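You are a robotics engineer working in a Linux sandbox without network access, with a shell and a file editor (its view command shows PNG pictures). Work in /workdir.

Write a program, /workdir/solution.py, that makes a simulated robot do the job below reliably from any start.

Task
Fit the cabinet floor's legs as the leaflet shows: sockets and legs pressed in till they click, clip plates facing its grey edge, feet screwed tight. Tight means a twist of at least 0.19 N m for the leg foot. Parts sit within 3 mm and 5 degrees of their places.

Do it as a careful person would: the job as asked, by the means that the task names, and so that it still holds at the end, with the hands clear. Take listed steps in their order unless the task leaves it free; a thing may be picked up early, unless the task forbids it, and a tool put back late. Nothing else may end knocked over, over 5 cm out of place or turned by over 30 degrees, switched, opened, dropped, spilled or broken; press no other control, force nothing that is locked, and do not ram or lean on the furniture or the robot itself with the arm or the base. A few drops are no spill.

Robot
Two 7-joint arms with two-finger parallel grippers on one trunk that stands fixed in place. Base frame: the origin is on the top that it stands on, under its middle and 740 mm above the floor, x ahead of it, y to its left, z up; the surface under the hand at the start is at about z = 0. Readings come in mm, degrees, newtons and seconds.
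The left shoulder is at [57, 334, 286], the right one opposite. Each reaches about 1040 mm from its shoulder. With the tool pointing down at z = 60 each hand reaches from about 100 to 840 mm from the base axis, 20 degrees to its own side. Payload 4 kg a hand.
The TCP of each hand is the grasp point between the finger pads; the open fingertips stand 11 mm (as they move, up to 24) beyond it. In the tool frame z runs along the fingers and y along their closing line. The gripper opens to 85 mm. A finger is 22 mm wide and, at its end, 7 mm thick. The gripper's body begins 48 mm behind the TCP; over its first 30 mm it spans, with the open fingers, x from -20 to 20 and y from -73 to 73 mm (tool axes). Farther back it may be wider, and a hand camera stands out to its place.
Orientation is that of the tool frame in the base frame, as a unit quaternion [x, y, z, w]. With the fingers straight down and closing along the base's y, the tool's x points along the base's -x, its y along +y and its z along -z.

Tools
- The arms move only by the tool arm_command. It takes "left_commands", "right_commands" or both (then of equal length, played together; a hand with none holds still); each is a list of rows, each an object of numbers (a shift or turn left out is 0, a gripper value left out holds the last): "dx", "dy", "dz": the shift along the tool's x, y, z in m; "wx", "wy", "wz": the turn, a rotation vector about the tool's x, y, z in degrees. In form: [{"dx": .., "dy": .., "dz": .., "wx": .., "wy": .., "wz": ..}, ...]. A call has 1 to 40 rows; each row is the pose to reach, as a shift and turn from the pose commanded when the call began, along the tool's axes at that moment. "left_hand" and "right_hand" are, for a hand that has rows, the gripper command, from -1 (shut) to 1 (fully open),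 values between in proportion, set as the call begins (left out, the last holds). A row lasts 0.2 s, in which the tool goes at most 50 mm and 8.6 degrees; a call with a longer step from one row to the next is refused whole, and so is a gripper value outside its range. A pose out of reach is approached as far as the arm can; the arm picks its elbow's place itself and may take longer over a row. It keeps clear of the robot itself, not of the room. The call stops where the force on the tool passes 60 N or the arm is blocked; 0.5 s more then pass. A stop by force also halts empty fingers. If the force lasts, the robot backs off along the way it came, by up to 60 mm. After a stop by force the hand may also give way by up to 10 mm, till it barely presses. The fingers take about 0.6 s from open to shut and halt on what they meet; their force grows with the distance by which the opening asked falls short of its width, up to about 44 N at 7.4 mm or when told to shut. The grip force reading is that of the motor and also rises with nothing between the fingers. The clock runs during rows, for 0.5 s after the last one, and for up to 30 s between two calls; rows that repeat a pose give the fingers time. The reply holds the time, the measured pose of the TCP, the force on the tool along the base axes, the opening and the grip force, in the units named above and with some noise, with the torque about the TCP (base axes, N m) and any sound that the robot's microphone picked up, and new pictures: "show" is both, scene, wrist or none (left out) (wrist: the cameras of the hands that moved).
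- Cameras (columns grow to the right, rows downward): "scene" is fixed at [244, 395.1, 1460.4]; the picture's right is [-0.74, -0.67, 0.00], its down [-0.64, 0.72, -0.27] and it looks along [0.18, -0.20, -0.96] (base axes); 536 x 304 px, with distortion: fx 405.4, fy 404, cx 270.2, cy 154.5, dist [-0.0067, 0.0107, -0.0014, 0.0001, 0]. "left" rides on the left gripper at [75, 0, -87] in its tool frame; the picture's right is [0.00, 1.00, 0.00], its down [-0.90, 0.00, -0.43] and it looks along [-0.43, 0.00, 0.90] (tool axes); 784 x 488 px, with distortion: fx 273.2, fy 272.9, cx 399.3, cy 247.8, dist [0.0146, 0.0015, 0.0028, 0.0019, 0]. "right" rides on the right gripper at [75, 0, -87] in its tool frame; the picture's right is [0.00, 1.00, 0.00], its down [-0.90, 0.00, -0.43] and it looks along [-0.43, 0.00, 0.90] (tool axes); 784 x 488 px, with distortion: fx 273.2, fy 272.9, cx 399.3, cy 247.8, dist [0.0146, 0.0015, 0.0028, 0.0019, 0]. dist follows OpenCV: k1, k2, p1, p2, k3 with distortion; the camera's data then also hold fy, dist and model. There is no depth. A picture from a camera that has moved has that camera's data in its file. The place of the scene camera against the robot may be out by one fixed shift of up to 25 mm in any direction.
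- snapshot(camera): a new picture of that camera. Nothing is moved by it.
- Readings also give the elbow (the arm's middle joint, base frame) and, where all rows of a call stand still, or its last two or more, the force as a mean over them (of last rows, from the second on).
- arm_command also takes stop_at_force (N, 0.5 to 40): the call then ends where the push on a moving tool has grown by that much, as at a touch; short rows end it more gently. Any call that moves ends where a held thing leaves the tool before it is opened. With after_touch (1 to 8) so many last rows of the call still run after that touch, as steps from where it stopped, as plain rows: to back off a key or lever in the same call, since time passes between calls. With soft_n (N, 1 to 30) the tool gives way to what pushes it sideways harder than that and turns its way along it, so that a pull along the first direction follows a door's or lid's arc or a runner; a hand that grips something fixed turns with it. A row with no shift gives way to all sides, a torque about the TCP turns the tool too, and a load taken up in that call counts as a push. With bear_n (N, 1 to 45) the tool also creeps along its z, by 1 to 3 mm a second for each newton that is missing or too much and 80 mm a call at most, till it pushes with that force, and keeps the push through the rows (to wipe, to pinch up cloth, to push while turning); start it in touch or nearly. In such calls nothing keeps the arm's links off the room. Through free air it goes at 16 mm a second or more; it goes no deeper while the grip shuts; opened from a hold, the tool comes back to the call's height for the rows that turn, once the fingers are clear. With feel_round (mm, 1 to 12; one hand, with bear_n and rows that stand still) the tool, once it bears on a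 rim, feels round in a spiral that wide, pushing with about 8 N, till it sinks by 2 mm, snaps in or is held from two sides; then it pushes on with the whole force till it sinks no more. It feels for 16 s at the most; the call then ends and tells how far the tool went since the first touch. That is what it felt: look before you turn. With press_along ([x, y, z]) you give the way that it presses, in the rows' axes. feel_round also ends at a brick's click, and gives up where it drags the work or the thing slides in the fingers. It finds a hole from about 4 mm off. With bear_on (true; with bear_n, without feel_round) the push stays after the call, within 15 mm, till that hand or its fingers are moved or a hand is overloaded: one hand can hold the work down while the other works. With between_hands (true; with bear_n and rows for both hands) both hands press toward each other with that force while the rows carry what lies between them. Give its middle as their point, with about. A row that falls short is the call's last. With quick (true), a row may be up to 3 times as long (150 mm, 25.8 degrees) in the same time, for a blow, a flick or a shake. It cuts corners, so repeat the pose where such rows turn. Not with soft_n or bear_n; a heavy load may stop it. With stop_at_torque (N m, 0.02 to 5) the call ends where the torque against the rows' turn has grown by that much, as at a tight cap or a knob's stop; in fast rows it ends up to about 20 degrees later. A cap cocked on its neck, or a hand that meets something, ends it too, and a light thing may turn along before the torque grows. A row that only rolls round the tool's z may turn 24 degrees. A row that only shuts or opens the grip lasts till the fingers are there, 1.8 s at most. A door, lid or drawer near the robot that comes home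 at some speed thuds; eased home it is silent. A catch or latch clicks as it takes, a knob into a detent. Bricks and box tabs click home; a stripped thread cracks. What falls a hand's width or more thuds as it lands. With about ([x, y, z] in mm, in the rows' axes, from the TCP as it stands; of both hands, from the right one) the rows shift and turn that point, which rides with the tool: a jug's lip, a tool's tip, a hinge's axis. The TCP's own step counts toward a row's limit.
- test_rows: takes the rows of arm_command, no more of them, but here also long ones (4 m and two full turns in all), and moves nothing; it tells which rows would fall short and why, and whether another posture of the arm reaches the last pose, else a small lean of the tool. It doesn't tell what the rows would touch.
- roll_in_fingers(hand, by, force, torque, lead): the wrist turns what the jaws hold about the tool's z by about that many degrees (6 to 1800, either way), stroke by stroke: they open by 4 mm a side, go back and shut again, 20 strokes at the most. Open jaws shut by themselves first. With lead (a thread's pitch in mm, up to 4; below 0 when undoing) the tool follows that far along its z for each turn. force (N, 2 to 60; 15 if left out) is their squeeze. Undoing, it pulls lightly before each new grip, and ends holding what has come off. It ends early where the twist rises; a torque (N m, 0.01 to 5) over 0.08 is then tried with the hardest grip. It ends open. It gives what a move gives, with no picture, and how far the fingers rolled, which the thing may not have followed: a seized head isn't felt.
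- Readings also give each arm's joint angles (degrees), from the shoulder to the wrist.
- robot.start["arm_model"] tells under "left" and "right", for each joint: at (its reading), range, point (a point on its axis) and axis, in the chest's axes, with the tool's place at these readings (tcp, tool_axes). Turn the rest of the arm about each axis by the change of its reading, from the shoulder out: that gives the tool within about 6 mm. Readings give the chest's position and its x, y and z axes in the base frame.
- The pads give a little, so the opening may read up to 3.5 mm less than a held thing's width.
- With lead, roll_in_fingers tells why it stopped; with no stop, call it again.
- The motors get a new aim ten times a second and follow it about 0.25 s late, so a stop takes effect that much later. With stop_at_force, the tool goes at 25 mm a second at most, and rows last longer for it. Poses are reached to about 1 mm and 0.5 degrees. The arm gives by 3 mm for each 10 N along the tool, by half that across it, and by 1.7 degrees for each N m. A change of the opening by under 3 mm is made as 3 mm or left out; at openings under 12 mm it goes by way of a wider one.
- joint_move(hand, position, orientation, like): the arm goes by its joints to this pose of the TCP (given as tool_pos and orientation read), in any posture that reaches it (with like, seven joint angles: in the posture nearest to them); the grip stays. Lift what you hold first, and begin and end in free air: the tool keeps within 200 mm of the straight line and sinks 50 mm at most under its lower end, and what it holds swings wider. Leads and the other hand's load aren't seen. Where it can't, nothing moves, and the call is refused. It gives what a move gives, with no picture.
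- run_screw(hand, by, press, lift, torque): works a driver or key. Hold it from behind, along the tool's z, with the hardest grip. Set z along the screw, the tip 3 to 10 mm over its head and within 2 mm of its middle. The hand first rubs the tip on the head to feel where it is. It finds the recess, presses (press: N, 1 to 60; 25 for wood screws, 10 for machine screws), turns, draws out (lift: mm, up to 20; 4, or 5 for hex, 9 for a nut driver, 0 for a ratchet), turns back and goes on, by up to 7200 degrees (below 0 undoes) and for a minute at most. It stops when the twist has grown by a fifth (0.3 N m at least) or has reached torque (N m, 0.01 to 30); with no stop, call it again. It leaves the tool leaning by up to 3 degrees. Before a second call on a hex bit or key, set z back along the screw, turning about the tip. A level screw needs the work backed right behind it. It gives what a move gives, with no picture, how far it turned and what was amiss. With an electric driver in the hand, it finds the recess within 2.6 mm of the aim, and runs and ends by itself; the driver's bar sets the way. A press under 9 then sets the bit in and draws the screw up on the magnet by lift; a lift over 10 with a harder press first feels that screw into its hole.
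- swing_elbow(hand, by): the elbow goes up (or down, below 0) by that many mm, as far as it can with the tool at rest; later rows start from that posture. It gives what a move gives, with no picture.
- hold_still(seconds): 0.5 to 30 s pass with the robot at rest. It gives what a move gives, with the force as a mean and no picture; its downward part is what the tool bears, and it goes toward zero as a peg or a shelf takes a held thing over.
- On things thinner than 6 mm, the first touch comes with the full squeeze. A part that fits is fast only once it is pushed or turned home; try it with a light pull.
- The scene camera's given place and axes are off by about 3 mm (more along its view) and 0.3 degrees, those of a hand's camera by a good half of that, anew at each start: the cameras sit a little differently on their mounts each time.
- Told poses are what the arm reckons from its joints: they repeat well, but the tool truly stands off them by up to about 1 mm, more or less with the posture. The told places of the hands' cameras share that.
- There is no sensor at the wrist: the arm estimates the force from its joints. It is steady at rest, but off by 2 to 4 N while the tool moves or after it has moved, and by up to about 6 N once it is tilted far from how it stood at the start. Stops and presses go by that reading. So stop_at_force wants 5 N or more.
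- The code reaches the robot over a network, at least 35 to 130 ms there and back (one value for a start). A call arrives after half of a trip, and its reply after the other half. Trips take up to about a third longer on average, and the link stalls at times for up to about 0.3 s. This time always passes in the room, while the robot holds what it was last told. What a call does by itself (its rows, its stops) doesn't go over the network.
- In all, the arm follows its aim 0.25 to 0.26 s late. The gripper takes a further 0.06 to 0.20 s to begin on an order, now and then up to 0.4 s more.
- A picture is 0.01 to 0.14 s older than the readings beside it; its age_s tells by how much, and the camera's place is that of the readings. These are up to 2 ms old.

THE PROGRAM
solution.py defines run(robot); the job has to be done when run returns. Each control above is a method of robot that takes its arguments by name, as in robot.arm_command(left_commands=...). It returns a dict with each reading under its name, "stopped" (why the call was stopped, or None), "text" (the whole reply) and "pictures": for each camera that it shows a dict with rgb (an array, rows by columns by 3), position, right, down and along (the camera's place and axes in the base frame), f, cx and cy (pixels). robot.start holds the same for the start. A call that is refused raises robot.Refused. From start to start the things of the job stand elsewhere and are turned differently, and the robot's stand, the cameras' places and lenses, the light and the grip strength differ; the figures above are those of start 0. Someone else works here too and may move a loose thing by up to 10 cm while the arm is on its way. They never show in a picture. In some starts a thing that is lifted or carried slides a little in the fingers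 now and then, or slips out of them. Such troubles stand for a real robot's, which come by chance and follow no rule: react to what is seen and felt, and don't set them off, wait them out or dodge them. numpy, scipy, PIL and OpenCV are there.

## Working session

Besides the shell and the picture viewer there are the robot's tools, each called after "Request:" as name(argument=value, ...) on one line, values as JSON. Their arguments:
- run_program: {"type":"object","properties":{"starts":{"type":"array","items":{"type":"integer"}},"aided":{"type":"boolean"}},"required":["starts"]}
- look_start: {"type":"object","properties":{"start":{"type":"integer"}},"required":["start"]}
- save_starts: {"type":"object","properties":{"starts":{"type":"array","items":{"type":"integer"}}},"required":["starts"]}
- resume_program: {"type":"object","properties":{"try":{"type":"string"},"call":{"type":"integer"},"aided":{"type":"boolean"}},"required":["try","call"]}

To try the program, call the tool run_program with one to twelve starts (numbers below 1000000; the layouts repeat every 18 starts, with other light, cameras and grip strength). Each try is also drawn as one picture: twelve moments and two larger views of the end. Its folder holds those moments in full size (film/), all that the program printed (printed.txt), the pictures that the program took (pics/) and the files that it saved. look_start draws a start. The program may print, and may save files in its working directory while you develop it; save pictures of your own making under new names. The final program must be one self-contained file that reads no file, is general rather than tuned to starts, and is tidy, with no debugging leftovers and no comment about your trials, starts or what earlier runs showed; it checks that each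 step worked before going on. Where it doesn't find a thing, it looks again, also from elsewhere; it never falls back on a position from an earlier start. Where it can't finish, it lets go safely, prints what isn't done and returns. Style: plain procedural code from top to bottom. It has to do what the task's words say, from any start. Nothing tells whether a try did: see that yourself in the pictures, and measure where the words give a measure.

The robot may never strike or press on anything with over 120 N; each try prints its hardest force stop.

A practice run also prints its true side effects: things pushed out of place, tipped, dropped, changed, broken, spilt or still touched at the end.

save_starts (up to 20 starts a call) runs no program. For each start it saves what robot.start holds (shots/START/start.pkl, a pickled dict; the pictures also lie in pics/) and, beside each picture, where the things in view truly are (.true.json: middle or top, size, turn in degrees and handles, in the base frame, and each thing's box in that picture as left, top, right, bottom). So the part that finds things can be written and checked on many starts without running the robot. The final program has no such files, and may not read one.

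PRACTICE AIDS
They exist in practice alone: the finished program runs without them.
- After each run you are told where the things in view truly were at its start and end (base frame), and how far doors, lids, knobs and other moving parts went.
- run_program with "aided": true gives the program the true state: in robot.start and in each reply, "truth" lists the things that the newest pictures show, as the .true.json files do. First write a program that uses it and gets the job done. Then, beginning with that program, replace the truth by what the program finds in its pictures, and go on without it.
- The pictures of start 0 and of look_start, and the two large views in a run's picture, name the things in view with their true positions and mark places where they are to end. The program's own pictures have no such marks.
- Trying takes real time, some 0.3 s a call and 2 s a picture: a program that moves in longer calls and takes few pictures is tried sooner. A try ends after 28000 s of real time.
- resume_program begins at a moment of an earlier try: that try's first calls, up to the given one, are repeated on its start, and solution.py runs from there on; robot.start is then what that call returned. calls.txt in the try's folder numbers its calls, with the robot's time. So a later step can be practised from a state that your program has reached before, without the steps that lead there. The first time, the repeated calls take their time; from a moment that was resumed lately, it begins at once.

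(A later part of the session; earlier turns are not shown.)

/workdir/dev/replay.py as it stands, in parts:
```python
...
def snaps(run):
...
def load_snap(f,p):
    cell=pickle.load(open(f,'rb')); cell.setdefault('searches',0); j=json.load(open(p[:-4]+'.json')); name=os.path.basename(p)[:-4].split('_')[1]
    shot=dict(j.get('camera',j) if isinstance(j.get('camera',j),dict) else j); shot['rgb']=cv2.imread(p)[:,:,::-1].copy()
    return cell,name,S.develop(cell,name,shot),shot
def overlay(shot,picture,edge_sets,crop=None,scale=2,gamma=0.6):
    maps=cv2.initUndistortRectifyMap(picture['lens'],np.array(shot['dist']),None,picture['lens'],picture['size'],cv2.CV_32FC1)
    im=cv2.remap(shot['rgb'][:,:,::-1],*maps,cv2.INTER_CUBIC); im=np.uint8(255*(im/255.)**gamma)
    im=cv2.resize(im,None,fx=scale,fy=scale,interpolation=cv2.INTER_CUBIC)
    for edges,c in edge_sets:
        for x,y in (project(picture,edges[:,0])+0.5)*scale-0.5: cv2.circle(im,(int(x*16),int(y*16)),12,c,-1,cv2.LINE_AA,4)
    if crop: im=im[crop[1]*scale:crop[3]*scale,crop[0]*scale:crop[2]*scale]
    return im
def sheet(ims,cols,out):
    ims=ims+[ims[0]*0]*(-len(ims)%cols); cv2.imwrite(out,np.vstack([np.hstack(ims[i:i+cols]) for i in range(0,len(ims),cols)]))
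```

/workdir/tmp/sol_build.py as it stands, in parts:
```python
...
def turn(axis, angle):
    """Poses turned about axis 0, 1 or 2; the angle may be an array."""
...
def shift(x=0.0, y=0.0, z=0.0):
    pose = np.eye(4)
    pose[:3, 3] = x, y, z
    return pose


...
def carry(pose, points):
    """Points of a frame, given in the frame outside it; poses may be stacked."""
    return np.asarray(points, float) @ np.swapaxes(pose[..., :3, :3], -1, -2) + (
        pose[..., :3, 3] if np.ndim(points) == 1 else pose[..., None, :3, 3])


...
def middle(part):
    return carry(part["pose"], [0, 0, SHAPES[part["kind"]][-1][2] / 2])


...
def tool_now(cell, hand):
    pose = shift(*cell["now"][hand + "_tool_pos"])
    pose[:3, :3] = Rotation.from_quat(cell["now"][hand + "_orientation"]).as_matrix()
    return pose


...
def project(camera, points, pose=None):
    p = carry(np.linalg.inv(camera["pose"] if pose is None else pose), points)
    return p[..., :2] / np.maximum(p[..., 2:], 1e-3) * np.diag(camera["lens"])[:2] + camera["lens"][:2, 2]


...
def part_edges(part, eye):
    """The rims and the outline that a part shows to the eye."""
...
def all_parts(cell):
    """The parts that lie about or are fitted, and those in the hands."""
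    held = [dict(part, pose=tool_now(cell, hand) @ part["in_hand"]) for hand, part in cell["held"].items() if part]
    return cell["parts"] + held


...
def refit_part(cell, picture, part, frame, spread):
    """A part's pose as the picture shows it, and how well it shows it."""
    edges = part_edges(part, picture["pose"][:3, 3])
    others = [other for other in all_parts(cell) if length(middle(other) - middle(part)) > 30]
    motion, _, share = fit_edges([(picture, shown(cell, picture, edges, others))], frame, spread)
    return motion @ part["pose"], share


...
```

```bash
cd /workdir && for f in runs/02[3-9]*/log.txt runs/03*/log.txt; do awk '/^## put_down/{k=$4} /# insert/{print k, $3, $6}' $f; done | awk '{printf "%s %s %d\n",$1,$2,$3+0.5}' | sort -k1,1 -k2,2 -k3,3n | uniq -c | awk '{printf "%s:%s:%s x%s; ",$2,$3,$4,$1} END{print ""}'; sed -n 255,330p runs/031_start37/log.txt | cut -c1-230; cat dev/replay.py
```

```text
clip:True:46 x7; clip:True:47 x29; clip:True:48 x4; clip:True:49 x1; foot:True:90 x2; foot:True:91 x25; foot:True:92 x43; foot:True:93 x6; foot:True:94 x2; foot:True:95 x1; foot:True:97 x1; leg:False:44 x5; leg:False:45 x1; leg:True:26 x6; leg:True:27 x63; leg:True:28 x14; leg:True:29 x2; leg:True:30 x2; leg:True:34 x1; socket:False:29 x3; socket:False:30 x1; socket:False:31 x1; socket:False:38 x1; socket:False:40 x1; socket:True:10 x2; socket:True:11 x21; socket:True:12 x58; socket:True:13 x2; socket:True:14 x1; 
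135 t302 joint l  -> [130.4, 514.7, 117.8] F [0.8, 0.2, 1.4] Tz 0.08 gap 29.7 q [-46, 24, -1, 129, -162, -54, 16]  
136 t303 arm_c l left_han=0.67 n=1 to=[0, 0, 0, 0, 0, 0] -> [130.8, 514.8, 117.8] F [1.2, -0.2, 1.4] Tz 0.07 gap 70.8 q [-46, 25, -1, 129, -162, -54, 16]  
137 snap left
   #     blemish 0.32 foot[104.9, 505.9, 20.3] m0.90
   #   seen socket[104.4, 505.6, 18.2] tilt180>0 m1.75
   # again socket[104.4, 505.6, 18.2] tilt180>0 m1.75 share 0.91
138 t307 arm_c l n=1 to=[-2.5, -1.9, 15.4, -0.0, -0.0, 0.0] -> [125.3, 511.6, 102.7] F [1.1, -0.1, 1.5] Tz -0.02 gap 70.8 q [-46, 27, 0, 131, -160, -51, 15]  
139 t310 arm_c l stop_at_=10 n=14 to=[-18.1, 0.0, 67.6, -0.0, 0.0, 0.0] -> [108.3, 506.2, 35.5] F [0.1, -0.5, 1.2] Tz -0.08 gap 70.8 q [-46, 38, 3, 136, -155, -34, 9]  
140 snap left
   # refit pick_up socket[104.6, 506.2, 19.2] tilt180>5 m1.75 moved [0.2, 0.6, 0.9] turned [0.0, 0.0, 0.0] share 0.67
141 t312 arm_c l left_han=-1.0 n=1 to=[0, 0, 0, 0, 0, 0] -> [108.3, 506.6, 35.7] F [0.0, -0.3, 1.3] Tz -0.06 gap 55.5 q [-46, 38, 3, 136, -155, -35, 9]  
142 t313 arm_c l n=3 to=[37.5, 0.0, -65.0, -0.0, 0.0, 0.0] -> [108.9, 506.6, 110.9] F [1.8, 0.9, 2.0] Tz -0.06 gap 55.5 q [-48, 24, -1, 133, -159, -51, 16]  
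## -> pick_up OK
## put_down left socket [0]
143 t317 joint l  -> [411.1, 612.4, 141.6] F [-1.3, 0.1, -0.7] Tz 0.11 gap 55.5 q [-35, 20, -2, 129, -114, -10, 8]  
   REFUSED joint_move left {} [-20.975462052504966, 15.675387327018402, -2.8826961677398666, 124.71692527170154, -63.795325100421344, 31.599245599681186, -5.143331876302593] it found no way there; nothing moved
144 t319 joint l  -> [525.3, 485.2, 184.1] F [-1.2, 0.0, -1.4] Tz 0.21 gap 55.5 q [-28, 18, -2, 127, -88, 12, 1]  
145 t321 joint l  -> [511.9, 323.0, 202.6] F [1.0, -0.4, -1.0] Tz 0.13 gap 55.5 q [-21, 16, -2, 124, -63, 32, -6]  
146 t323 joint l  -> [276.2, 115.6, 133.8] F [1.5, -0.5, 0.7] Tz -0.01 gap 55.5 q [9, 33, -1, 120, -39, 62, -25]  
147 snap left
   # refit check_hold socket[266.3, 105.2, 124.6] tilt106>-135 m1.75 moved [0.6, 0.1, -1.0] turned [-0.5, 0.5, 0.0] share 0.76
   # refit check_hold socket[266.2, 105.1, 124.7] tilt104>-135 m1.75 moved [0.4, -0.0, -0.9] turned [-1.3, 1.3, 0.0] share 0.76
   # refit check_hold socket[265.9, 104.9, 124.7] tilt104>-135 m1.75 moved [0.2, -0.3, 8.1] turned [-1.3, 1.3, 0.0] share 0.80
   # refit check_hold socket[267.4, 106.4, 116.0] tilt99>-135 m1.75 moved [1.7, 1.3, 8.3] turned [-4.9, 4.9, 0.0] share 0.39
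   # refit check_hold socket[266.0, 104.9, 124.7] tilt104>-135 m1.75 moved [4.7, 4.2, 5.6] turned [-1.3, 1.3, 0.0] share 0.78
   # refit check_hold socket[265.9, 104.8, 124.7] tilt104>-135 m1.75 moved [8.9, 8.4, 12.1] turned [-1.4, 1.4, 0.0] share 0.78
   # held now socket[266.3, 105.2, 124.6] tilt106>-135 m1.75
148 t327 arm_c l stop_at_=10 n=14 to=[45.9, -0.4, 48.8, -0.0, 0.7, 0.0] -> [275.4, 115.4, 66.7] F [0.6, 0.3, 1.4] Tz -0.03 gap 55.5 q [8, 43, -3, 122, -43, 52, -18]  
149 t329 arm_c l stop_at_=8 n=13 to=[17.8, 0.0, 18.9, 0.0, -0.0, -0.0] -> [275.0, 115.0, 53.7] F [1.9, -0.7, 1.7] Tz -0.17 gap 55.5 q [8, 45, -3, 122, -44, 51, -16]  ['stopped in row 10 (left hand): TOUCH']
150 t330 arm_c l left_han=0.67 n=1 to=[0, 0, 0, 0, 0, 0] -> [275.0, 115.0, 53.6] F [1.5, -0.8, 0.8] Tz -0.15 gap 71.1 q [8, 45, -3, 122, -44, 51, -16]  
151 t332 arm_c l n=3 to=[-61.7, 0.0, -65.4, 0.0, -0.0, 0.0] -> [275.0, 115.2, 143.4] F [1.0, -0.2, 1.4] Tz -0.14 gap 71.1 q [9, 31, -1, 120, -38, 62, -27]  
## -> put_down FAILED
## pick_up left socket[265.3, 104.7, 45.4] tilt106>-135 lean 60 width 41
152 t336 joint l  -> [422.2, -84.6, 98.0] F [-0.2, -1.3, 0.0] Tz 0.08 gap 71.1 q [47, 34, 1, 115, -84, 6, -8]  
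153 t339 joint l  -> [293.5, -19.7, 112.4] F [-0.3, -0.8, -1.2] Tz 0.3 gap 71.1 q [80, 37, -3, 111, -131, -54, 12]  
154 t341 joint l  -> [226.8, 66.0, 127.8] F [-1.1, -0.8, -0.6] Tz 0.37 gap 71.1 q [88, 39, -1, 111, -146, -70, 22]  
155 t342 arm_c l left_han=0.34 n=1 to=[0, 0, 0, 0, 0, 0] -> [227.3, 66.3, 127.7] F [-1.1, -0.8, -0.6] Tz 0.38 gap 57.3 q [88, 39, -1, 111, -146, -70, 22]  
156 snap left
   #     blemish 0.80 foot[260.2, 95.1, 40.3] m0.64
   #   seen socket[262.2, 107.1, 45.4] tilt106>-132 m1.49
   #   seen leg[452.8, 16.2, 16.0] tilt90>-95 m1.35
   # again socket[262.2, 107.1, 45.4] tilt106>-132 m1.49 share 0.75
157 t345 arm_c l n=1 to=[-6.6, -2.1, 13.3, 2.0, -0.0, -2.0] -> [229.6, 71.5, 113.4] F [-1.3, -1.2, -0.8] Tz 0.31 gap 57.3 q [87, 41, 0, 111, -147, -68, 21]  
158 t348 arm_c l stop_at_=10 n=14 to=[-27.4, 0.0, 64.4, 0.0, 0.0, -0.0] -> [247.8, 91.7, 49.2] F [-1.2, -0.2, -1.0] Tz 0.23 gap 57.3 q [86, 48, 2, 115, -142, -57, 16]  
159 snap left
   # refit pick_up socket[262.3, 106.7, 45.2] tilt106>-132 m1.49 moved [0.1, -0.3, -0.2] turned [0.0, 0.0, 0.2] share 0.47
160 t350 arm_c l left_han=-1.0 n=1 to=[0, 0, 0, 0, 0, 0] -> [247.8, 91.9, 49.2] F [-0.9, -0.4, -0.7] Tz 0.25 gap 41.7 q [86, 48, 2, 115, -142, -57, 16]  
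161 t352 arm_c l n=3 to=[54.0, -0.0, -52.1, 0.0, 0.0, -0.0] -> [247.9, 91.3, 124.4] F [-0.8, -1.1, -1.8] Tz 0.39 gap 41.7 q [84, 38, 0, 114, -145, -67, 22]  
## -> pick_up OK
## put_down left socket [0]
   REFUSED joint_move left {} [42.56315081150294, 28.546031144234046, -3.4177285734790765, 114.6486459631285, -80.7834194260371, 2.2457401987015473, 12.869862578452185] it found no way there; nothing moved
162 t354 joint l  -> [400.8, -45.0, 115.8] F [-1.2, -1.4, -0.5] Tz 0.19 gap 41.7 q [63, 33, -3, 114, -112, -33, 17]  
163 t357 joint l  -> [448.6, -91.2, 156.4] F [-0.5, -1.4, -1.8] Tz 0.21 gap 41.7 q [44, 28, -3, 115, -80, 2, 12]  
164 t362 joint l  -> [283.5, 211.5, 200.4] F [1.2, -0.2, 1.4] Tz 0.04 gap 41.7 q [1, 19, -6, 115, -17, 72, 4]  
165 t364 joint l  -> [206.8, 291.7, 106.8] F [1.6, 0.2, 1.0] Tz -0.04 gap 41.7 q [-24, 47, 0, 122, -19, 70, -4]  
166 snap left
   # refit check_hold socket[199.9, 284.0, 88.6] m1.49 moved [-0.2, -1.0, 0.7] turned [-0.8, 0.8, 0.0] share 0.46
   # refit check_hold socket[199.8, 283.9, 88.8] m1.49 moved [-0.3, -1.0, 0.8] turned [-1.3, 1.3, 0.0] share 0.48
   # refit check_hold socket[200.1, 284.2, 88.8] m1.49 moved [-0.0, -0.8, 9.8] turned [-1.3, 1.3, 0.0] share 0.53
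   # refit check_hold socket[198.9, 284.6, 65.8] m1.49 moved [-1.2, -0.4, -4.1] turned [0.4, -0.4, -0.0] share 0.41
   # refit check_hold socket[196.7, 281.7, 89.1] m1.49 moved [2.1, 2.3, 5.7] turned [0.2, -0.2, -0.0] share 0.50
   # refit check_hold socket[192.2, 277.5, 82.5] m1.49 moved [3.1, 3.6, 3.6] turned [2.4, -2.3, -0.0] share 0.60
   # held now socket[199.9, 284.0, 88.6] m1.49
   # board [264.8, 149.9] 179.97 share 0.61 True
167 t366 arm_c l stop_at_=10 n=9 to=[37.9, -1.1, 21.4, 0.0, 1.1, 0.0] -> [206.6, 291.9, 64.2] F [0.8, 0.3, 0.0] Tz -0.01 gap 41.7 q [-24, 53, 0, 121, -20, 64, -2]  
168 t369 arm_c l stop_at_=8 n=14 to=[22.8, -0.0, 13.7, -0.0, -0.0, -0.0] -> [205.4, 292.0, 48.8] F [-1.3, -0.8, 1.6] Tz -0.14 gap 41.7 q [-24, 56, 0, 121, -20, 62, -1]  ['stopped in row 11 (left hand): TOUCH']
   # insert True lower face 12.2
169 t370 arm_c l left_han=0.34 n=1 to=[0, 0, 0, 0, 0, 0] -> [207.1, 292.7, 48.2] F [0.4, 0.1, 0.6] Tz -0.09 gap 57.3 q [-24, 56, 0, 121, -20, 62, -1]  
170 t371 arm_c l n=3 to=[-76.0, 0.6, -47.1, -0.0, 0.5, 0.1] -> [207.4, 293.1, 137.9] F [1.0, -0.3, 0.4] Tz -0.04 gap 57.3 q [-24, 41, 1, 122, -18, 74, -5]  
## -> put_down OK
## press_home socket hole 0
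171 t374 joint l  -> [239.5, 541.7, 395.9] F [0.9, -1.2, -0.1] Tz 0.11 gap 57.3 q [-46, -5, 3, 95, 0, 90, -6] OFFPOSTURE[-50.0, -5.0, 0.0, 95.0, 0.0, 90.0, -5.0] 
172 t378 joint r  -> [527.4, -213.3, 297.5] F [-0.7, -1.3, 0.9] Tz 0.02 gap 85.2 q [16, 24, 2, 77, 0, 79, -74]  
173 t380 joint r  -> [455.9, 74.7, 210.5] F [1.0, 1.3, -0.7] Tz 0.07 gap 85.2 q [46, 39, 1, 68, 0, 73, -83]  
174 t382 joint r  -> [199.2, 284.9, 103.3] F [1.1, 0.8, 0.9] Tz -0.06 gap 85.2 q [77, 54, -1, 59, 1, 68, -93]  
175 snap right
exec(open('/workdir/dev/lib.py').read())
import re
def run_dir(run): return glob.glob('/workdir/runs/%s*'%run)[0]
def snaps(run):
    d=run_dir(run); pics=sorted([f for f in glob.glob(d+'/pics/*.png') if not os.path.basename(f).startswith('000')],key=lambda f:int(os.path.basename(f).split('_')[0]))
    lines=open(d+'/log.txt').read().split('\n'); ctx={}; step=''
    for i,l in enumerate(lines):
        if l.startswith('## ') and not l.startswith('## ->'): step=l[3:]
        m=re.match(r'(\d+) snap',l)
        if m: ctx[int(m.group(1))]=(step,lines[i+1])
    for f,p in zip(sorted(glob.glob(d+'/snap_*.pkl')),pics):
        n=int(f[-8:-4]); yield n,f,p,ctx.get(n,('',''))
def load_snap(f,p):
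    cell=pickle.load(open(f,'rb')); cell.setdefault('searches',0); j=json.load(open(p[:-4]+'.json')); name=os.path.basename(p)[:-4].split('_')[1]
    shot=dict(j.get('camera',j) if isinstance(j.get('camera',j),dict) else j); shot['rgb']=cv2.imread(p)[:,:,::-1].copy()
    return cell,name,S.develop(cell,name,shot),shot
def overlay(shot,picture,edge_sets,crop=None,scale=2,gamma=0.6):
    maps=cv2.initUndistortRectifyMap(picture['lens'],np.array(shot['dist']),None,picture['lens'],picture['size'],cv2.CV_32FC1)
    im=cv2.remap(shot['rgb'][:,:,::-1],*maps,cv2.INTER_CUBIC); im=np.uint8(255*(im/255.)**gamma)
    im=cv2.resize(im,None,fx=scale,fy=scale,interpolation=cv2.INTER_CUBIC)
    for edges,c in edge_sets:
        for x,y in (project(picture,edges[:,0])+0.5)*scale-0.5: cv2.circle(im,(int(x*16),int(y*16)),12,c,-1,cv2.LINE_AA,4)
    if crop: im=im[crop[1]*scale:crop[3]*scale,crop[0]*scale:crop[2]*scale]
    return im
def sheet(ims,cols,out):
    ims=ims+[ims[0]*0]*(-len(ims)%cols); cv2.imwrite(out,np.vstack([np.hstack(ims[i:i+cols]) for i in range(0,len(ims),cols)]))
```

```bash
cd /workdir && grep -n "# board" runs/031_start37/log.txt | head -24 | cut -c1-100; cat > tmp/r14.py <<'EOF'
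exec(open('/workdir/dev/replay.py').read())
ims=[]
for n,f,p,ctx in snaps('031_start37'):
    if n in (246,253,259,269):
        cell,name,pic,shot=load_snap(f,p)
        eye=pic['pose'][:3,3]
        parts=[q for q in all_parts(cell) if 'in_hand' in q or q['hole']==2]
        c=project(pic,carry(cell['board'],[-65,-135,80.]))
        if n==246: c=project(pic,middle(parts[-1]))
        x,y=int(np.clip(c[0]-120,0,784-240)),int(np.clip(c[1]-120,0,488-240))
        ims.append(overlay(shot,pic,[(part_edges(q,eye),(0,255,0)) for q in parts],(x,y,x+240,y+240),3))
sheet(ims,2,'tmp/o.png')
EOF
python3 tmp/r14.py
```

```text
9:   # board [266.6, 150.0] 179.93 share 0.97 True
13:   # board [266.6, 150.6] 179.87 share 1.00 True
39:   # board [264.6, 148.1] 179.91 share 0.97 True
52:   # board [261.0, 148.9] -179.91 share 0.98 True
56:   # board [264.4, 148.8] 179.89 share 1.00 True
70:   # board [264.9, 150.6] 179.97 share 1.00 True
100:   # board [264.4, 149.5] -179.91 share 0.99 True
110:   # board [264.9, 149.4] 179.97 share 0.90 True
144:   # board [264.9, 149.4] 179.97 share 0.00 False
177:   # board [264.3, 150.5] -179.83 share 0.76 True
187:   # board [264.6, 150.5] -179.84 share 0.79 True
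230:   # board [265.4, 149.2] 179.98 share 0.76 True
240:   # board [265.3, 149.7] -179.98 share 0.82 True
318:   # board [264.8, 149.9] 179.97 share 0.61 True
331:   # board [263.4, 149.5] 179.88 share 0.90 True
368:   # board [264.6, 150.0] 179.92 share 0.74 True
380:   # board [262.4, 150.2] 179.99 share 0.70 True
416:   # board [263.6, 149.7] -179.91 share 0.66 True
427:   # board [263.6, 149.4] -179.90 share 0.71 True
462:   # board [264.6, 149.1] -179.76 share 0.90 True
473:   # board [263.2, 150.3] -179.76 share 0.62 True
482:   # board [263.0, 150.0] -179.96 share 0.70 True
490:   # board [263.8, 149.5] 179.93 share 0.73 True
511:   # board [264.3, 150.4] -179.92 share 0.71 True
```

View /workdir/tmp/o.png

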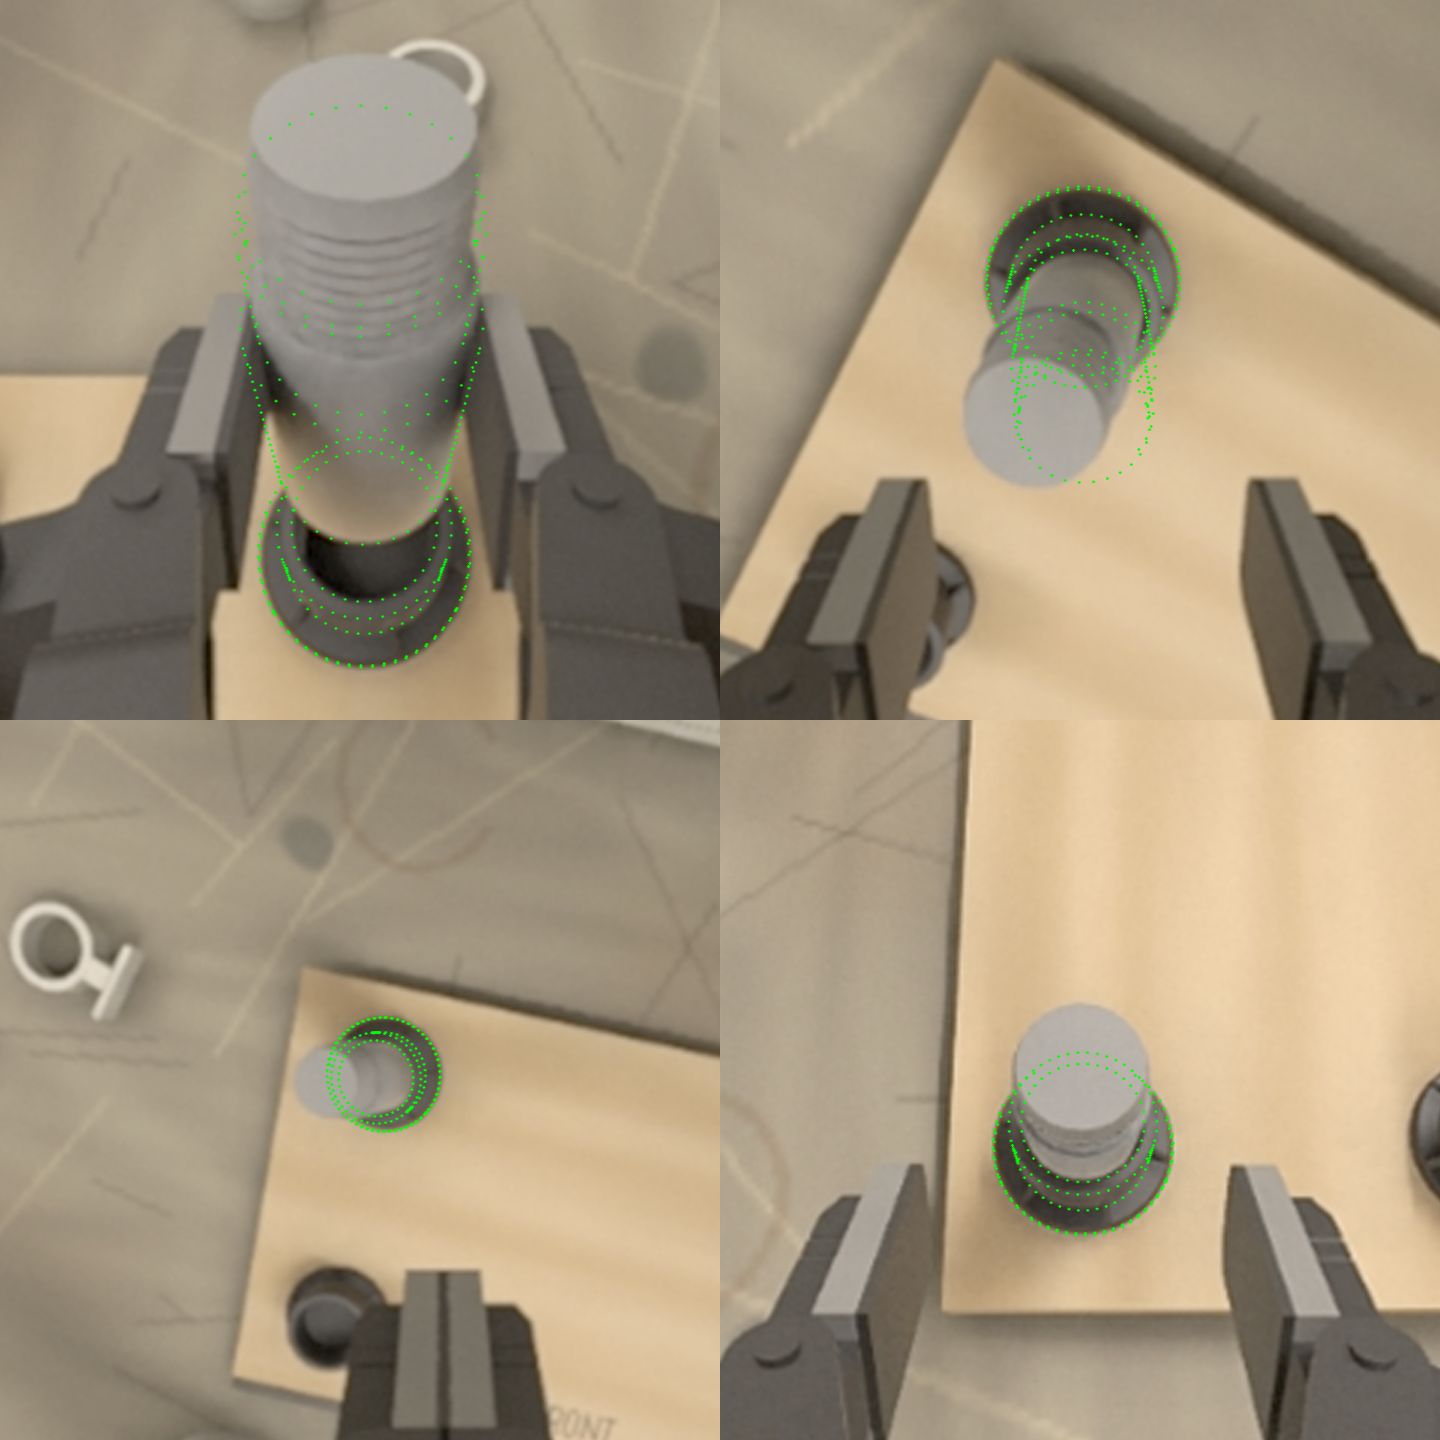

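```bash
cd /workdir && cat tmp/r13.py; cat > tmp/r15.py <<'EOF'
exec(open('/workdir/dev/replay.py').read())
np.set_printoptions(suppress=True,linewidth=200,precision=1)
for n,f,p,ctx in snaps('031_start37'):
    if n==246:
        cell,name,pic,shot=load_snap(f,p)
        part=cell['held'][name]; tool=tool_now(cell,name); held=tool@part['in_hand']
        frame = tool @ turn(1, np.degrees(np.arctan2(part["in_hand"][0, 2], part["in_hand"][2, 2])))
        for rot in (-12,-8,-4,0,4,8,12):
            for sl in (-6,0,6):
                seed=frame@turn(1,rot)@shift(0,0,sl)@np.linalg.inv(frame)@held
                pose,share=refit_part(cell,pic,dict(part,pose=seed),frame,(2.5,0.3,2.5,0,2.5,0))
                d=np.linalg.inv(frame)@pose@np.linalg.inv(held)@frame
                print(rot,sl,'%.2f'%share,d[:3,3],Rotation.from_matrix(d[:3,:3]).as_rotvec(degrees=True))
EOF
python3 tmp/r15.py
```

```text
exec(open('/workdir/dev/replay.py').read())
for run in sys.argv[1:]:
  log=open(run_dir(run)+'/log.txt').read().split('\n')
  for n,f,p,(step,nxt) in snaps(run):
    if 'check_hold' not in nxt: continue
    if run=='030_start26' and n>400: break
    cell,hand,pic,shot=load_snap(f,p); part=cell['held'][hand]; tool=tool_now(cell,hand)
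    before=tool@part['in_hand']; sh=[]
    rp=S.refit_part
    def spy(*a):
        r=rp(*a); sh.append(r[1]); return r
    S.refit_part=spy; S.check_hold(cell,hand,pic); S.refit_part=rp
    after=tool@part['in_hand']; d=middle(dict(part,pose=after))-middle(dict(part,pose=before)); a=np.degrees(Rotation.from_matrix(after[:3,:3]@before[:3,:3].T).magnitude())
    i=[k for k,l in enumerate(log) if l.startswith('%d snap'%n)][0]; out=[l.strip() for l in log[i:i+14] if 'insert' in l or 'feel_rou' in l]
    if length(d)>2.5 or a>2.5 or max(sh)<0.6 or len(out)>1: print(run,n,part['kind'],np.round(sh,2),d.round(1),'%.1f'%a,len(out),out[-1:] )
-12 -6 0.47 [ 4.   0.2 -2.8] [ -0.  -12.5  -0. ]
-12 0 0.47 [2.6 0.3 4.4] [ -0.  -12.8   0. ]
-12 6 0.46 [-0.6  0.2  6.4] [  0.  -13.1   0. ]
-8 -6 0.38 [ 1.8  0.1 -6.4] [ 0.  -7.3  0. ]
-8 0 0.48 [1.4 0.3 1.8] [ 0.  -9.6  0. ]
-8 6 0.58 [-5.1  0.3  2.5] [-0.  -6.8  0. ]
-4 -6 0.46 [-0.4  0.5 -8.2] [0.  1.4 0. ]
-4 0 0.44 [-1.2  0.4 -0.2] [ 0.  -1.6  0. ]
-4 6 0.57 [-4.7  0.3  2.8] [-0.  -6.4  0. ]
0 -6 0.47 [ 1.2  0.3 -9.7] [0.  3.6 0. ]
0 0 0.47 [-1.5  0.4 -0.7] [ 0.  -1.7  0. ]
0 6 0.47 [-2.7  0.4  4.2] [-0.  -4.2  0. ]
4 -6 0.55 [ 2.3  0.4 -9.3] [0.  4.7 0. ]
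4 0 0.46 [-1.1  0.4 -2.4] [-0.  -0.8  0. ]
4 6 0.53 [-2.3  0.3  4.7] [-0.  -3.8  0. ]
8 -6 0.61 [ 2.6  0.4 -8.8] [ 0.   4.9 -0. ]
8 0 0.37 [-1.3  0.5 -6.5] [ 0.   4.7 -0. ]
8 6 0.38 [-1.2  0.5  6.6] [0. 1. 0.]
12 -6 0.41 [ 1.2  0.3 -9. ] [0.  6.8 0. ]
12 0 0.50 [ 1.   0.3 -7.5] [0.  7.5 0. ]
12 6 0.30 [ 0.1  0.5 -0.9] [ 0.   2.9 -0. ]
```

```bash
cd /workdir && sed -n 630,642p runs/031_start49/log.txt | cut -c1-220; sed -n 745,757p runs/031_start49/log.txt | cut -c1-220; echo; sed -n 179,225p runs/031_start53/log.txt | cut -c1-220; echo; sed -n 475,500p runs/031_start53/log.txt | cut -c1-220; echo; sed -n 428,470p runs/031_start40/log.txt | cut -c1-220
```

```text
## pick_up right foot[125.3, 202.1, 20.3] m1.74 lean 15 width 53
342 t767 joint r  -> [328.6, 143.4, 137.9] F [-1.2, 2.1, 1.1] Tz -0.29 gap 0.0 q [73, 55, -1, 60, 26, 87, -27]  
343 t770 joint r  -> [138.0, 205.3, 131.4] F [0.7, 1.7, -1.3] Tz -0.21 gap 0.0 q [74, 46, -1, 72, -12, 70, -54]  
344 t771 arm_c r right_ha=0.62 n=1 to=[0, 0, 0, 0, 0, 0] -> [138.3, 205.2, 131.1] F [0.8, 1.8, -1.3] Tz -0.22 gap 69.2 q [74, 46, -1, 72, -12, 70, -54]  
345 snap right
   #   seen foot[122.8, 201.7, 20.3] m1.59
   # again foot[122.8, 201.7, 20.3] m1.59 share 0.72
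346 t772 arm_c r n=1 to=[-0.6, -0.2, 15.5, 0.0, 0.0, 0.0] -> [133.9, 204.0, 116.4] F [-0.4, 1.8, 0.8] Tz -0.11 gap 69.2 q [74, 47, -2, 74, -13, 68, -54]  
347 t776 arm_c r stop_at_=10 n=14 to=[9.1, 0.0, 69.4, -0.0, 0.0, -0.0] -> [124.6, 202.2, 46.9] F [0.3, 3.6, -0.4] Tz 0.07 gap 69.2 q [74, 52, -2, 78, -13, 59, -53]  
348 snap right
   # refit pick_up foot[122.7, 201.9, 20.3] m1.59 moved [-0.1, 0.2, -0.0] turned [0.0, 0.0, 0.0] share 0.00
349 t777 arm_c r right_ha=0.62 n=1 to=[0, 0, 0, 0, 0, 0] -> [124.9, 202.3, 47.4] F [0.4, 3.5, -0.4] Tz 0.08 gap 69.2 q [74, 52, -2, 78, -13, 59, -53]  
350 t779 arm_c r n=3 to=[-11.1, 0.0, -84.3, -0.0, 0.0, -0.0] -> [135.2, 205.1, 130.2] F [0.8, 2.2, 0.2] Tz -0.18 gap 69.2 q [74, 46, -2, 73, -12, 69, -55]  
## pick_up right foot[122.8, 201.7, 20.3] m1.59 lean 0 width 53
412 t1056 joint l  -> [375.7, 330.3, 286.7] F [-1.6, 0.3, 1.4] Tz -0.03 gap 0.0 q [-16, 5, -22, 106, 7, 72, 56]  
413 t1058 joint l  -> [239.5, 541.8, 395.8] F [-0.2, -0.2, 1.0] Tz 0.03 gap 0.0 q [-49, -5, 1, 95, 0, 90, 55]  
414 t1062 joint r  -> [470.7, -206.0, 289.3] F [2.0, 2.3, -0.1] Tz -0.23 gap 69.2 q [18, 17, 1, 89, 0, 73, -139]  
415 t1065 joint r  -> [374.4, 44.3, 215.3] F [1.9, 3.3, -0.8] Tz -0.21 gap 69.2 q [50, 29, 1, 86, 0, 66, -133]  
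416 t1067 joint r  -> [122.0, 201.5, 128.9] F [0.6, 2.0, -1.9] Tz -0.15 gap 69.2 q [83, 40, 0, 82, 0, 58, -128]  
417 t1068 arm_c r right_ha=0.62 n=1 to=[0, 0, 0, 0, 0, 0] -> [122.7, 201.5, 129.6] F [0.8, 1.9, -1.7] Tz -0.13 gap 69.2 q [83, 40, 0, 82, 0, 58, -128]  
418 snap right
   #   seen foot[103.5, 111.2, 20.3] m1.30
   # again None
## -> pick_up FAILED
## pick_up right foot[103.5, 111.2, 20.3] m1.30 lean 0 width 53
419 t1071 joint r  -> [113.0, 157.9, 130.4] F [-0.1, 4.2, -1.4] Tz -0.34 gap 69.6 q [83, 35, 0, 92, 0, 53, -77]  

## pick_up left socket[246.5, 455.5, 18.2] m1.41 lean 15 width 41
90 t195 joint l  -> [326.4, 411.9, 120.4] F [2.4, 0.0, 0.0] Tz 0.12 gap 29.6 q [-17, 19, 0, 126, 0, 43, -65]  
91 t199 joint l  -> [258.1, 462.2, 125.8] F [2.6, -0.3, -1.0] Tz 0.07 gap 29.6 q [-34, 19, -2, 126, 2, 50, 1]  
92 t200 arm_c l left_han=0.34 n=1 to=[0, 0, 0, 0, 0, 0] -> [258.2, 462.2, 125.8] F [2.7, -0.3, -1.0] Tz 0.08 gap 57.6 q [-34, 19, -2, 126, 2, 50, 1]  
93 snap left
   #   seen socket[247.4, 456.2, 18.2] m1.66
   #   seen socket[128.5, 533.2, 18.2] m1.47
   # again socket[247.4, 456.2, 18.2] m1.66 share 0.85
94 t202 arm_c l n=1 to=[3.1, -0.2, 14.6, -0.0, -0.0, 0.0] -> [257.4, 462.4, 110.1] F [2.9, -1.1, 0.1] Tz 0.3 gap 57.6 q [-34, 22, -2, 127, 2, 46, 1]  
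95 t206 arm_c l stop_at_=10 n=14 to=[9.1, 0.0, 69.4, 0.0, 0.0, 0.0] -> [249.9, 457.3, 41.0] F [2.4, -0.6, -0.3] Tz 0.17 gap 57.6 q [-33, 32, -1, 132, 2, 31, 0]  
96 snap left
   # refit pick_up socket[248.3, 453.9, 19.1] m1.66 moved [0.9, -2.3, 0.9] turned [0.0, 0.0, 0.0] share 0.09
97 t207 arm_c l left_han=0.34 n=1 to=[0, 0, 0, 0, 0, 0] -> [249.6, 457.4, 41.4] F [2.2, -0.7, -0.2] Tz 0.09 gap 57.6 q [-33, 32, -1, 132, 2, 31, 1]  
98 t208 arm_c l n=3 to=[-11.1, 0.0, -84.3, 0.0, 0.0, 0.0] -> [259.2, 463.0, 126.4] F [0.6, 1.2, 0.1] Tz 0.04 gap 57.6 q [-34, 19, -1, 126, 2, 50, 2]  
## -> pick_up FAILED
## pick_up left socket[247.4, 456.2, 18.2] m1.66 lean 15 width 41
99 t210 joint l  -> [254.4, 468.3, 125.7] F [2.1, -0.9, -0.3] Tz -0.08 gap 57.6 q [-41, 19, 1, 127, -7, 49, -13]  
100 t210 arm_c l left_han=0.34 n=1 to=[0, 0, 0, 0, 0, 0] -> [254.3, 468.2, 125.6] F [1.9, -0.9, -0.5] Tz -0.06 gap 57.6 q [-41, 19, 1, 127, -7, 49, -13]  
101 snap left
   #   seen socket[280.0, 514.6, 18.2] m1.81
   #   seen socket[129.3, 533.0, 18.2] m1.50
   # again None
## -> pick_up FAILED
## pick_up left socket[280.0, 514.6, 18.2] m1.81 lean 15 width 41
102 t215 joint l  -> [293.3, 514.7, 126.3] F [1.4, -0.6, -0.3] Tz 0.0 gap 57.6 q [-31, 24, 0, 118, 10, 52, 24]  
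103 t216 arm_c l left_han=0.34 n=1 to=[0, 0, 0, 0, 0, 0] -> [293.1, 514.7, 126.1] F [1.4, -0.4, -0.2] Tz 0.0 gap 57.6 q [-31, 24, 0, 118, 10, 52, 24]  
104 snap left
   #   seen clip[226.9, 692.7, 9.0] yaw-89.2 m1.38
   #   seen socket[280.1, 514.5, 18.2] m1.75
   #   seen socket[128.1, 532.9, 18.2] m1.46
   # again socket[280.1, 514.5, 18.2] m1.75 share 0.86
105 t217 arm_c l n=1 to=[2.2, 0.1, 14.8, 0.0, -0.0, 0.0] -> [291.9, 514.1, 110.7] F [2.4, -1.9, 0.5] Tz 0.11 gap 57.6 q [-31, 25, 0, 119, 10, 49, 24]  
106 t221 arm_c l stop_at_=10 n=14 to=[9.1, 0.0, 69.4, 0.0, 0.0, 0.0] -> [282.9, 514.2, 41.5] F [1.8, -0.3, 0.2] Tz 0.35 gap 57.6 q [-30, 34, 2, 124, 12, 35, 22]  
107 snap left
   # refit pick_up socket[279.2, 514.7, 17.4] m1.75 moved [-0.9, 0.2, -0.8] turned [0.0, 0.0, 0.0] share 0.71
108 t223 arm_c l left_han=-1.0 n=1 to=[0, 0, 0, 0, 0, 0] -> [283.1, 514.4, 41.9] F [2.0, -0.1, 0.3] Tz 0.35 gap 41.9 q [-30, 34, 2, 124, 12, 35, 22]  
109 t224 arm_c l n=3 to=[-19.4, 0.0, -72.4, 0.0, 0.0, 0.0] -> [283.1, 514.2, 116.8] F [2.2, -0.1, -1.4] Tz 0.05 gap 41.9 q [-31, 24, 1, 120, 10, 49, 24]  
## -> pick_up OK
## put_down left socket [0, 1]
110 t228 joint l  -> [213.5, 112.9, 111.1] F [0.5, -0.9, -0.5] Tz 0.16 gap 41.9 q [46, 25, 0, 122, -10, 50, -32]  
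111 t229 joint l  -> [253.9, 64.5, 112.3] F [1.3, -0.1, -0.5] Tz 0.14 gap 41.9 q [45, 27, 1, 116, -14, 49, -34]  
112 snap left
   # refit check_hold socket[249.9, 65.1, 87.7] m1.75 moved [-0.1, 0.4, -0.2] turned [-0.0, -0.5, -0.0] share 0.67
   # refit check_hold socket[249.0, 65.1, 85.7] m1.75 moved [-1.0, 0.4, -2.2] turned [-0.0, -2.7, -0.0] share 0.69
   # refit check_hold socket[248.7, 65.0, 84.8] m1.75 moved [-1.2, 0.3, 5.9] turned [0.0, 2.5, 0.0] share 0.56
   # refit check_hold socket[242.8, 64.4, 77.7] tilt11>-2 m1.75 moved [-7.1, -0.3, 7.9] turned [0.1, 10.6, 0.1] share 0.61
   # refit check_hold socket[248.7, 65.1, 85.5] m1.75 moved [1.1, 0.4, 6.3] turned [-0.0, -2.7, -0.0] share 0.71

## put_down left leg [2]
249 t487 joint l  -> [291.0, 50.3, 173.0] F [2.4, -1.5, -1.0] Tz 0.06 gap 32.0 q [47, 12, 4, 123, -16, 36, -68]  
250 t489 joint l  -> [347.8, 187.7, 142.1] F [1.6, -0.1, 0.4] Tz 0.01 gap 32.0 q [29, 17, -4, 123, 12, 42, -74]  
251 t490 joint l  -> [315.5, 155.5, 132.1] F [1.4, 0.8, 0.5] Tz 0.0 gap 32.0 q [34, 16, 0, 126, 1, 38, -65]  
252 snap left
   # refit check_hold leg[312.1, 153.8, 114.8] tilt89>-150 m1.55 moved [-1.5, -0.7, -1.0] turned [-0.6, 1.0, 0.0] share 0.67
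   # refit check_hold leg[311.7, 153.5, 113.9] tilt88>-150 m1.55 moved [-2.0, -1.0, -1.9] turned [-1.1, 1.9, 0.0] share 0.76
   # refit check_hold leg[311.6, 153.5, 113.8] tilt88>-150 m1.55 moved [-2.0, -1.0, 7.0] turned [-1.1, 2.0, 0.0] share 0.73
   # refit check_hold leg[311.6, 153.5, 113.8] tilt88>-150 m1.55 moved [-2.0, -1.0, 16.0] turned [-1.2, 2.1, 0.0] share 0.70
   # refit check_hold leg[311.6, 153.5, 113.8] tilt88>-150 m1.55 moved [-2.0, -1.0, 7.0] turned [-1.1, 2.0, 0.0] share 0.73
   # refit check_hold leg[311.6, 153.5, 113.8] tilt88>-150 m1.55 moved [-2.1, -1.1, 16.0] turned [-1.2, 2.1, 0.0] share 0.71
   # held now leg[312.1, 153.8, 114.8] tilt89>-150 m1.55
253 t494 arm_c l stop_at_=10 n=14 to=[1.3, 0.5, 66.9, -0.0, 1.2, 0.0] -> [316.6, 156.5, 65.6] F [0.8, -0.1, 1.1] Tz 0.22 gap 32.0 q [36, 26, 1, 131, 2, 23, -67]  
254 t496 arm_c l stop_at_=8 n=13 to=[-0.6, 0.1, 26.0, -0.0, -0.0, -0.0] -> [317.4, 156.0, 53.4] F [1.0, -1.2, 1.8] Tz 0.06 gap 32.0 q [36, 28, 1, 132, 2, 20, -67]  ['stopped in row 9 (left hand): TOUCH']
255 t497 arm_c l left_han=0.13 n=1 to=[0, 0, 0, 0, 0, 0] -> [317.3, 156.1, 53.4] F [0.9, -1.0, 1.4] Tz 0.07 gap 48.0 q [36, 28, 1, 132, 2, 20, -67]  
256 t498 arm_c l n=4 to=[2.1, -0.3, -90.0, 0.0, -0.0, 0.0] -> [316.7, 156.5, 143.3] F [2.3, -0.6, 0.0] Tz -0.04 gap 48.0 q [36, 14, 1, 126, 1, 40, -66]  
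## -> put_down FAILED
## pick_up left leg[313.8, 154.6, 36.0] tilt90>-150 lean 60 width 32
257 t503 joint l  -> [288.4, 140.3, 132.5] F [1.5, 0.2, -0.3] Tz -0.11 gap 48.0 q [71, 20, 1, 134, 46, 43, -139]  
258 t504 arm_c l left_han=0.13 n=1 to=[0, 0, 0, 0, 0, 0] -> [288.4, 140.3, 132.6] F [1.6, 0.2, -0.3] Tz -0.11 gap 48.0 q [71, 20, 1, 134, 46, 43, -139]  
259 snap left
   #   seen leg[313.0, 156.8, 36.0] tilt90>-150 m1.63
   # again leg[313.0, 156.8, 36.0] tilt90>-150 m1.63 share 0.83
260 t506 arm_c l n=1 to=[-3.6, -2.0, 14.5, 0.0, 0.0, -0.0] -> [290.7, 144.6, 118.2] F [2.5, 0.1, 0.6] Tz 0.1 gap 48.0 q [72, 22, 3, 135, 49, 39, -142]  
261 t510 arm_c l stop_at_=10 n=15 to=[-18.1, 0.0, 67.6, 0.0, -0.0, -0.0] -> [306.7, 153.5, 50.9] F [2.5, -0.2, 1.7] Tz -0.07 gap 48.0 q [74, 35, 10, 138, 69, 26, -162]  
262 snap left

## put_down left leg [0]
234 t467 joint l  -> [311.0, -9.5, 199.6] F [0.5, -1.5, 0.3] Tz -0.03 gap 31.6 q [50, 13, -3, 116, -1, 35, 68]  
235 t468 joint l  -> [313.7, 51.4, 132.5] F [1.1, -1.2, 0.4] Tz 0.05 gap 31.6 q [46, 23, -2, 114, 1, 43, 56]  
236 snap left
   # refit check_hold leg[314.6, 56.3, 115.4] tilt89>75 m1.55 moved [0.1, 1.9, -0.6] turned [1.2, -0.3, -0.0] share 0.74
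   # refit check_hold leg[314.8, 56.8, 114.7] tilt88>75 m1.55 moved [0.3, 2.4, -1.3] turned [1.9, -0.5, -0.0] share 0.78
   # refit check_hold leg[314.8, 56.8, 114.6] tilt88>75 m1.55 moved [0.3, 2.4, 7.7] turned [2.0, -0.5, -0.0] share 0.78
   # refit check_hold leg[314.8, 56.8, 114.6] tilt88>75 m1.55 moved [0.3, 2.4, 16.6] turned [2.0, -0.5, -0.0] share 0.77
   # refit check_hold leg[314.8, 56.8, 114.6] tilt88>75 m1.55 moved [0.3, 2.3, 7.7] turned [2.0, -0.5, -0.0] share 0.77
   # refit check_hold leg[314.8, 56.8, 114.6] tilt88>75 m1.55 moved [0.3, 2.3, 16.6] turned [2.0, -0.5, -0.0] share 0.78
   # held now leg[314.6, 56.3, 115.4] tilt89>75 m1.55
237 t472 arm_c l stop_at_=10 n=14 to=[1.5, -0.4, 67.4, 0.0, 1.2, -0.0] -> [312.6, 50.4, 64.9] F [-0.4, -0.9, 0.7] Tz 0.1 gap 31.6 q [45, 31, -2, 119, 1, 30, 57]  
238 t474 arm_c l stop_at_=8 n=13 to=[-0.5, -0.0, 26.0, 0.0, 0.0, -0.0] -> [313.3, 49.6, 52.4] F [-0.2, -0.4, 1.4] Tz 0.05 gap 31.6 q [45, 33, -2, 119, 1, 28, 57]  ['stopped in row 10 (left hand): TOUCH']
239 t476 arm_c l left_han=0.13 n=1 to=[0, 0, 0, 0, 0, 0] -> [313.3, 49.6, 52.3] F [0.1, -0.7, 1.2] Tz 0.04 gap 47.9 q [45, 33, -2, 119, 1, 28, 57]  
240 t477 arm_c l n=3 to=[1.3, 0.1, -89.9, 0.0, -0.0, -0.0] -> [313.3, 50.4, 142.4] F [-0.6, -1.1, -0.3] Tz -0.04 gap 47.9 q [44, 22, -4, 114, 1, 44, 57]  
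## -> put_down FAILED
## pick_up left leg[313.9, 54.4, 36.0] tilt90>75 lean 45 width 32
241 t480 joint l  -> [486.2, 150.2, 186.2] F [0.0, -2.5, 1.0] Tz 0.1 gap 47.9 q [25, 15, -4, 125, 41, 14, 27]  
242 t483 joint l  -> [471.9, 177.3, 217.5] F [0.8, -2.3, 2.6] Tz 0.16 gap 47.9 q [3, 8, -8, 135, 82, -14, -3]  
243 t485 joint l  -> [324.6, 96.0, 127.0] F [-0.3, -2.5, 0.1] Tz 0.09 gap 47.9 q [3, 32, -2, 130, 118, -50, -25]  
244 t486 arm_c l left_han=0.13 n=1 to=[0, 0, 0, 0, 0, 0] -> [324.5, 96.0, 126.9] F [-0.3, -2.6, 0.2] Tz 0.08 gap 47.9 q [3, 32, -2, 130, 118, -50, -25]  
245 snap left
   #   seen leg[306.9, 54.5, 36.0] tilt90>75 m1.51
   # again leg[306.9, 54.5, 36.0] tilt90>75 m1.51 share 0.68
246 t489 arm_c l n=1 to=[-4.3, 6.4, 15.3, -0.0, 0.0, 0.0] -> [316.0, 90.1, 112.4] F [-1.1, -2.6, 0.3] Tz 0.31 gap 47.9 q [3, 34, -3, 131, 114, -48, -20]  
247 t493 arm_c l stop_at_=10 n=14 to=[-26.8, -0.0, 64.7, 0.0, 0.0, -0.0] -> [309.5, 64.0, 47.9] F [-1.6, -1.9, 0.7] Tz 0.28 gap 47.9 q [6, 46, -6, 132, 98, -41, -4]  
248 snap left
   # refit pick_up leg[306.6, 55.0, 33.9] tilt90>75 m1.51 moved [-0.2, 0.5, -2.1] turned [0.0, 0.0, 0.3] share 0.84
249 t494 arm_c l left_han=-1.0 n=1 to=[0, 0, 0, 0, 0, 0] -> [309.6, 64.2, 48.1] F [-1.7, -2.0, 0.6] Tz 0.29 gap 31.3 q [6, 46, -6, 132, 98, -41, -4]  
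250 t496 arm_c l n=3 to=[53.0, -0.0, -53.0, 0.0, 0.0, -0.0] -> [309.2, 64.5, 123.6] F [-1.0, -1.9, 0.2] Tz 0.18 gap 31.3 q [7, 32, -4, 132, 112, -46, -24]  
## -> pick_up OK
## put_down left leg [0]
251 t499 joint l  -> [453.7, 61.5, 122.7] F [0.0, -3.3, 0.9] Tz 0.18 gap 31.3 q [17, 27, -5, 126, 92, -19, -18]  
   REFUSED joint_move left {} [63.64207931153854, 19.142927646275588, 38.69467613289763, 136.6469786794899, 90.13369253567504, -0.39183464829544334, 10.560600734136333] it found no way there; nothing moved
252 t500 joint l  -> [443.8, 116.3, 113.9] F [-0.3, -3.1, 1.9] Tz 0.02 gap 31.3 q [38, 23, 15, 131, 89, -9, -1]  
253 t502 joint l  -> [439.4, 167.4, 142.3] F [1.2, -2.8, 1.6] Tz 0.08 gap 31.3 q [64, 19, 38, 137, 95, 0, 6] OFFPOSTURE[64.0, 19.0, 39.0, 137.0, 90.0, -0.0, 11.0] 
   REFUSED joint_move left {} [55.100816173303116, 26.47073266921562, 23.42374084571542, 127.03600962552187, 51.73697323234475, 41.976628779161004, 1.387092162335112] it found no way there; nothing moved
254 t504 joint l  -> [477.7, 236.9, 156.8] F [1.0, -2.0, 1.3] Tz 0.04 gap 31.3 q [58, 22, 29, 132, 74, 21, 3]  
255 t506 joint l  -> [433.3, 303.1, 157.1] F [1.2, -1.1, 0.1] Tz 0.15 gap 31.3 q [56, 27, 25, 127, 51, 42, 2]  
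256 t509 joint l  -> [216.0, 300.4, 194.1] F [0.9, 0.3, -3.1] Tz 0.23 gap 31.3 q [46, 34, 7, 118, 14, 84, -8]  
257 t511 joint l  -> [259.2, 224.3, 149.5] F [-0.1, 0.5, -4.6] Tz 0.25 gap 31.3 q [36, 37, 0, 106, 6, 81, 5]  
258 snap left
   # refit check_hold leg[248.4, 234.5, 139.2] m1.51 moved [-0.7, 0.2, -0.7] turned [0.0, 0.0, -0.0] share 0.85
```

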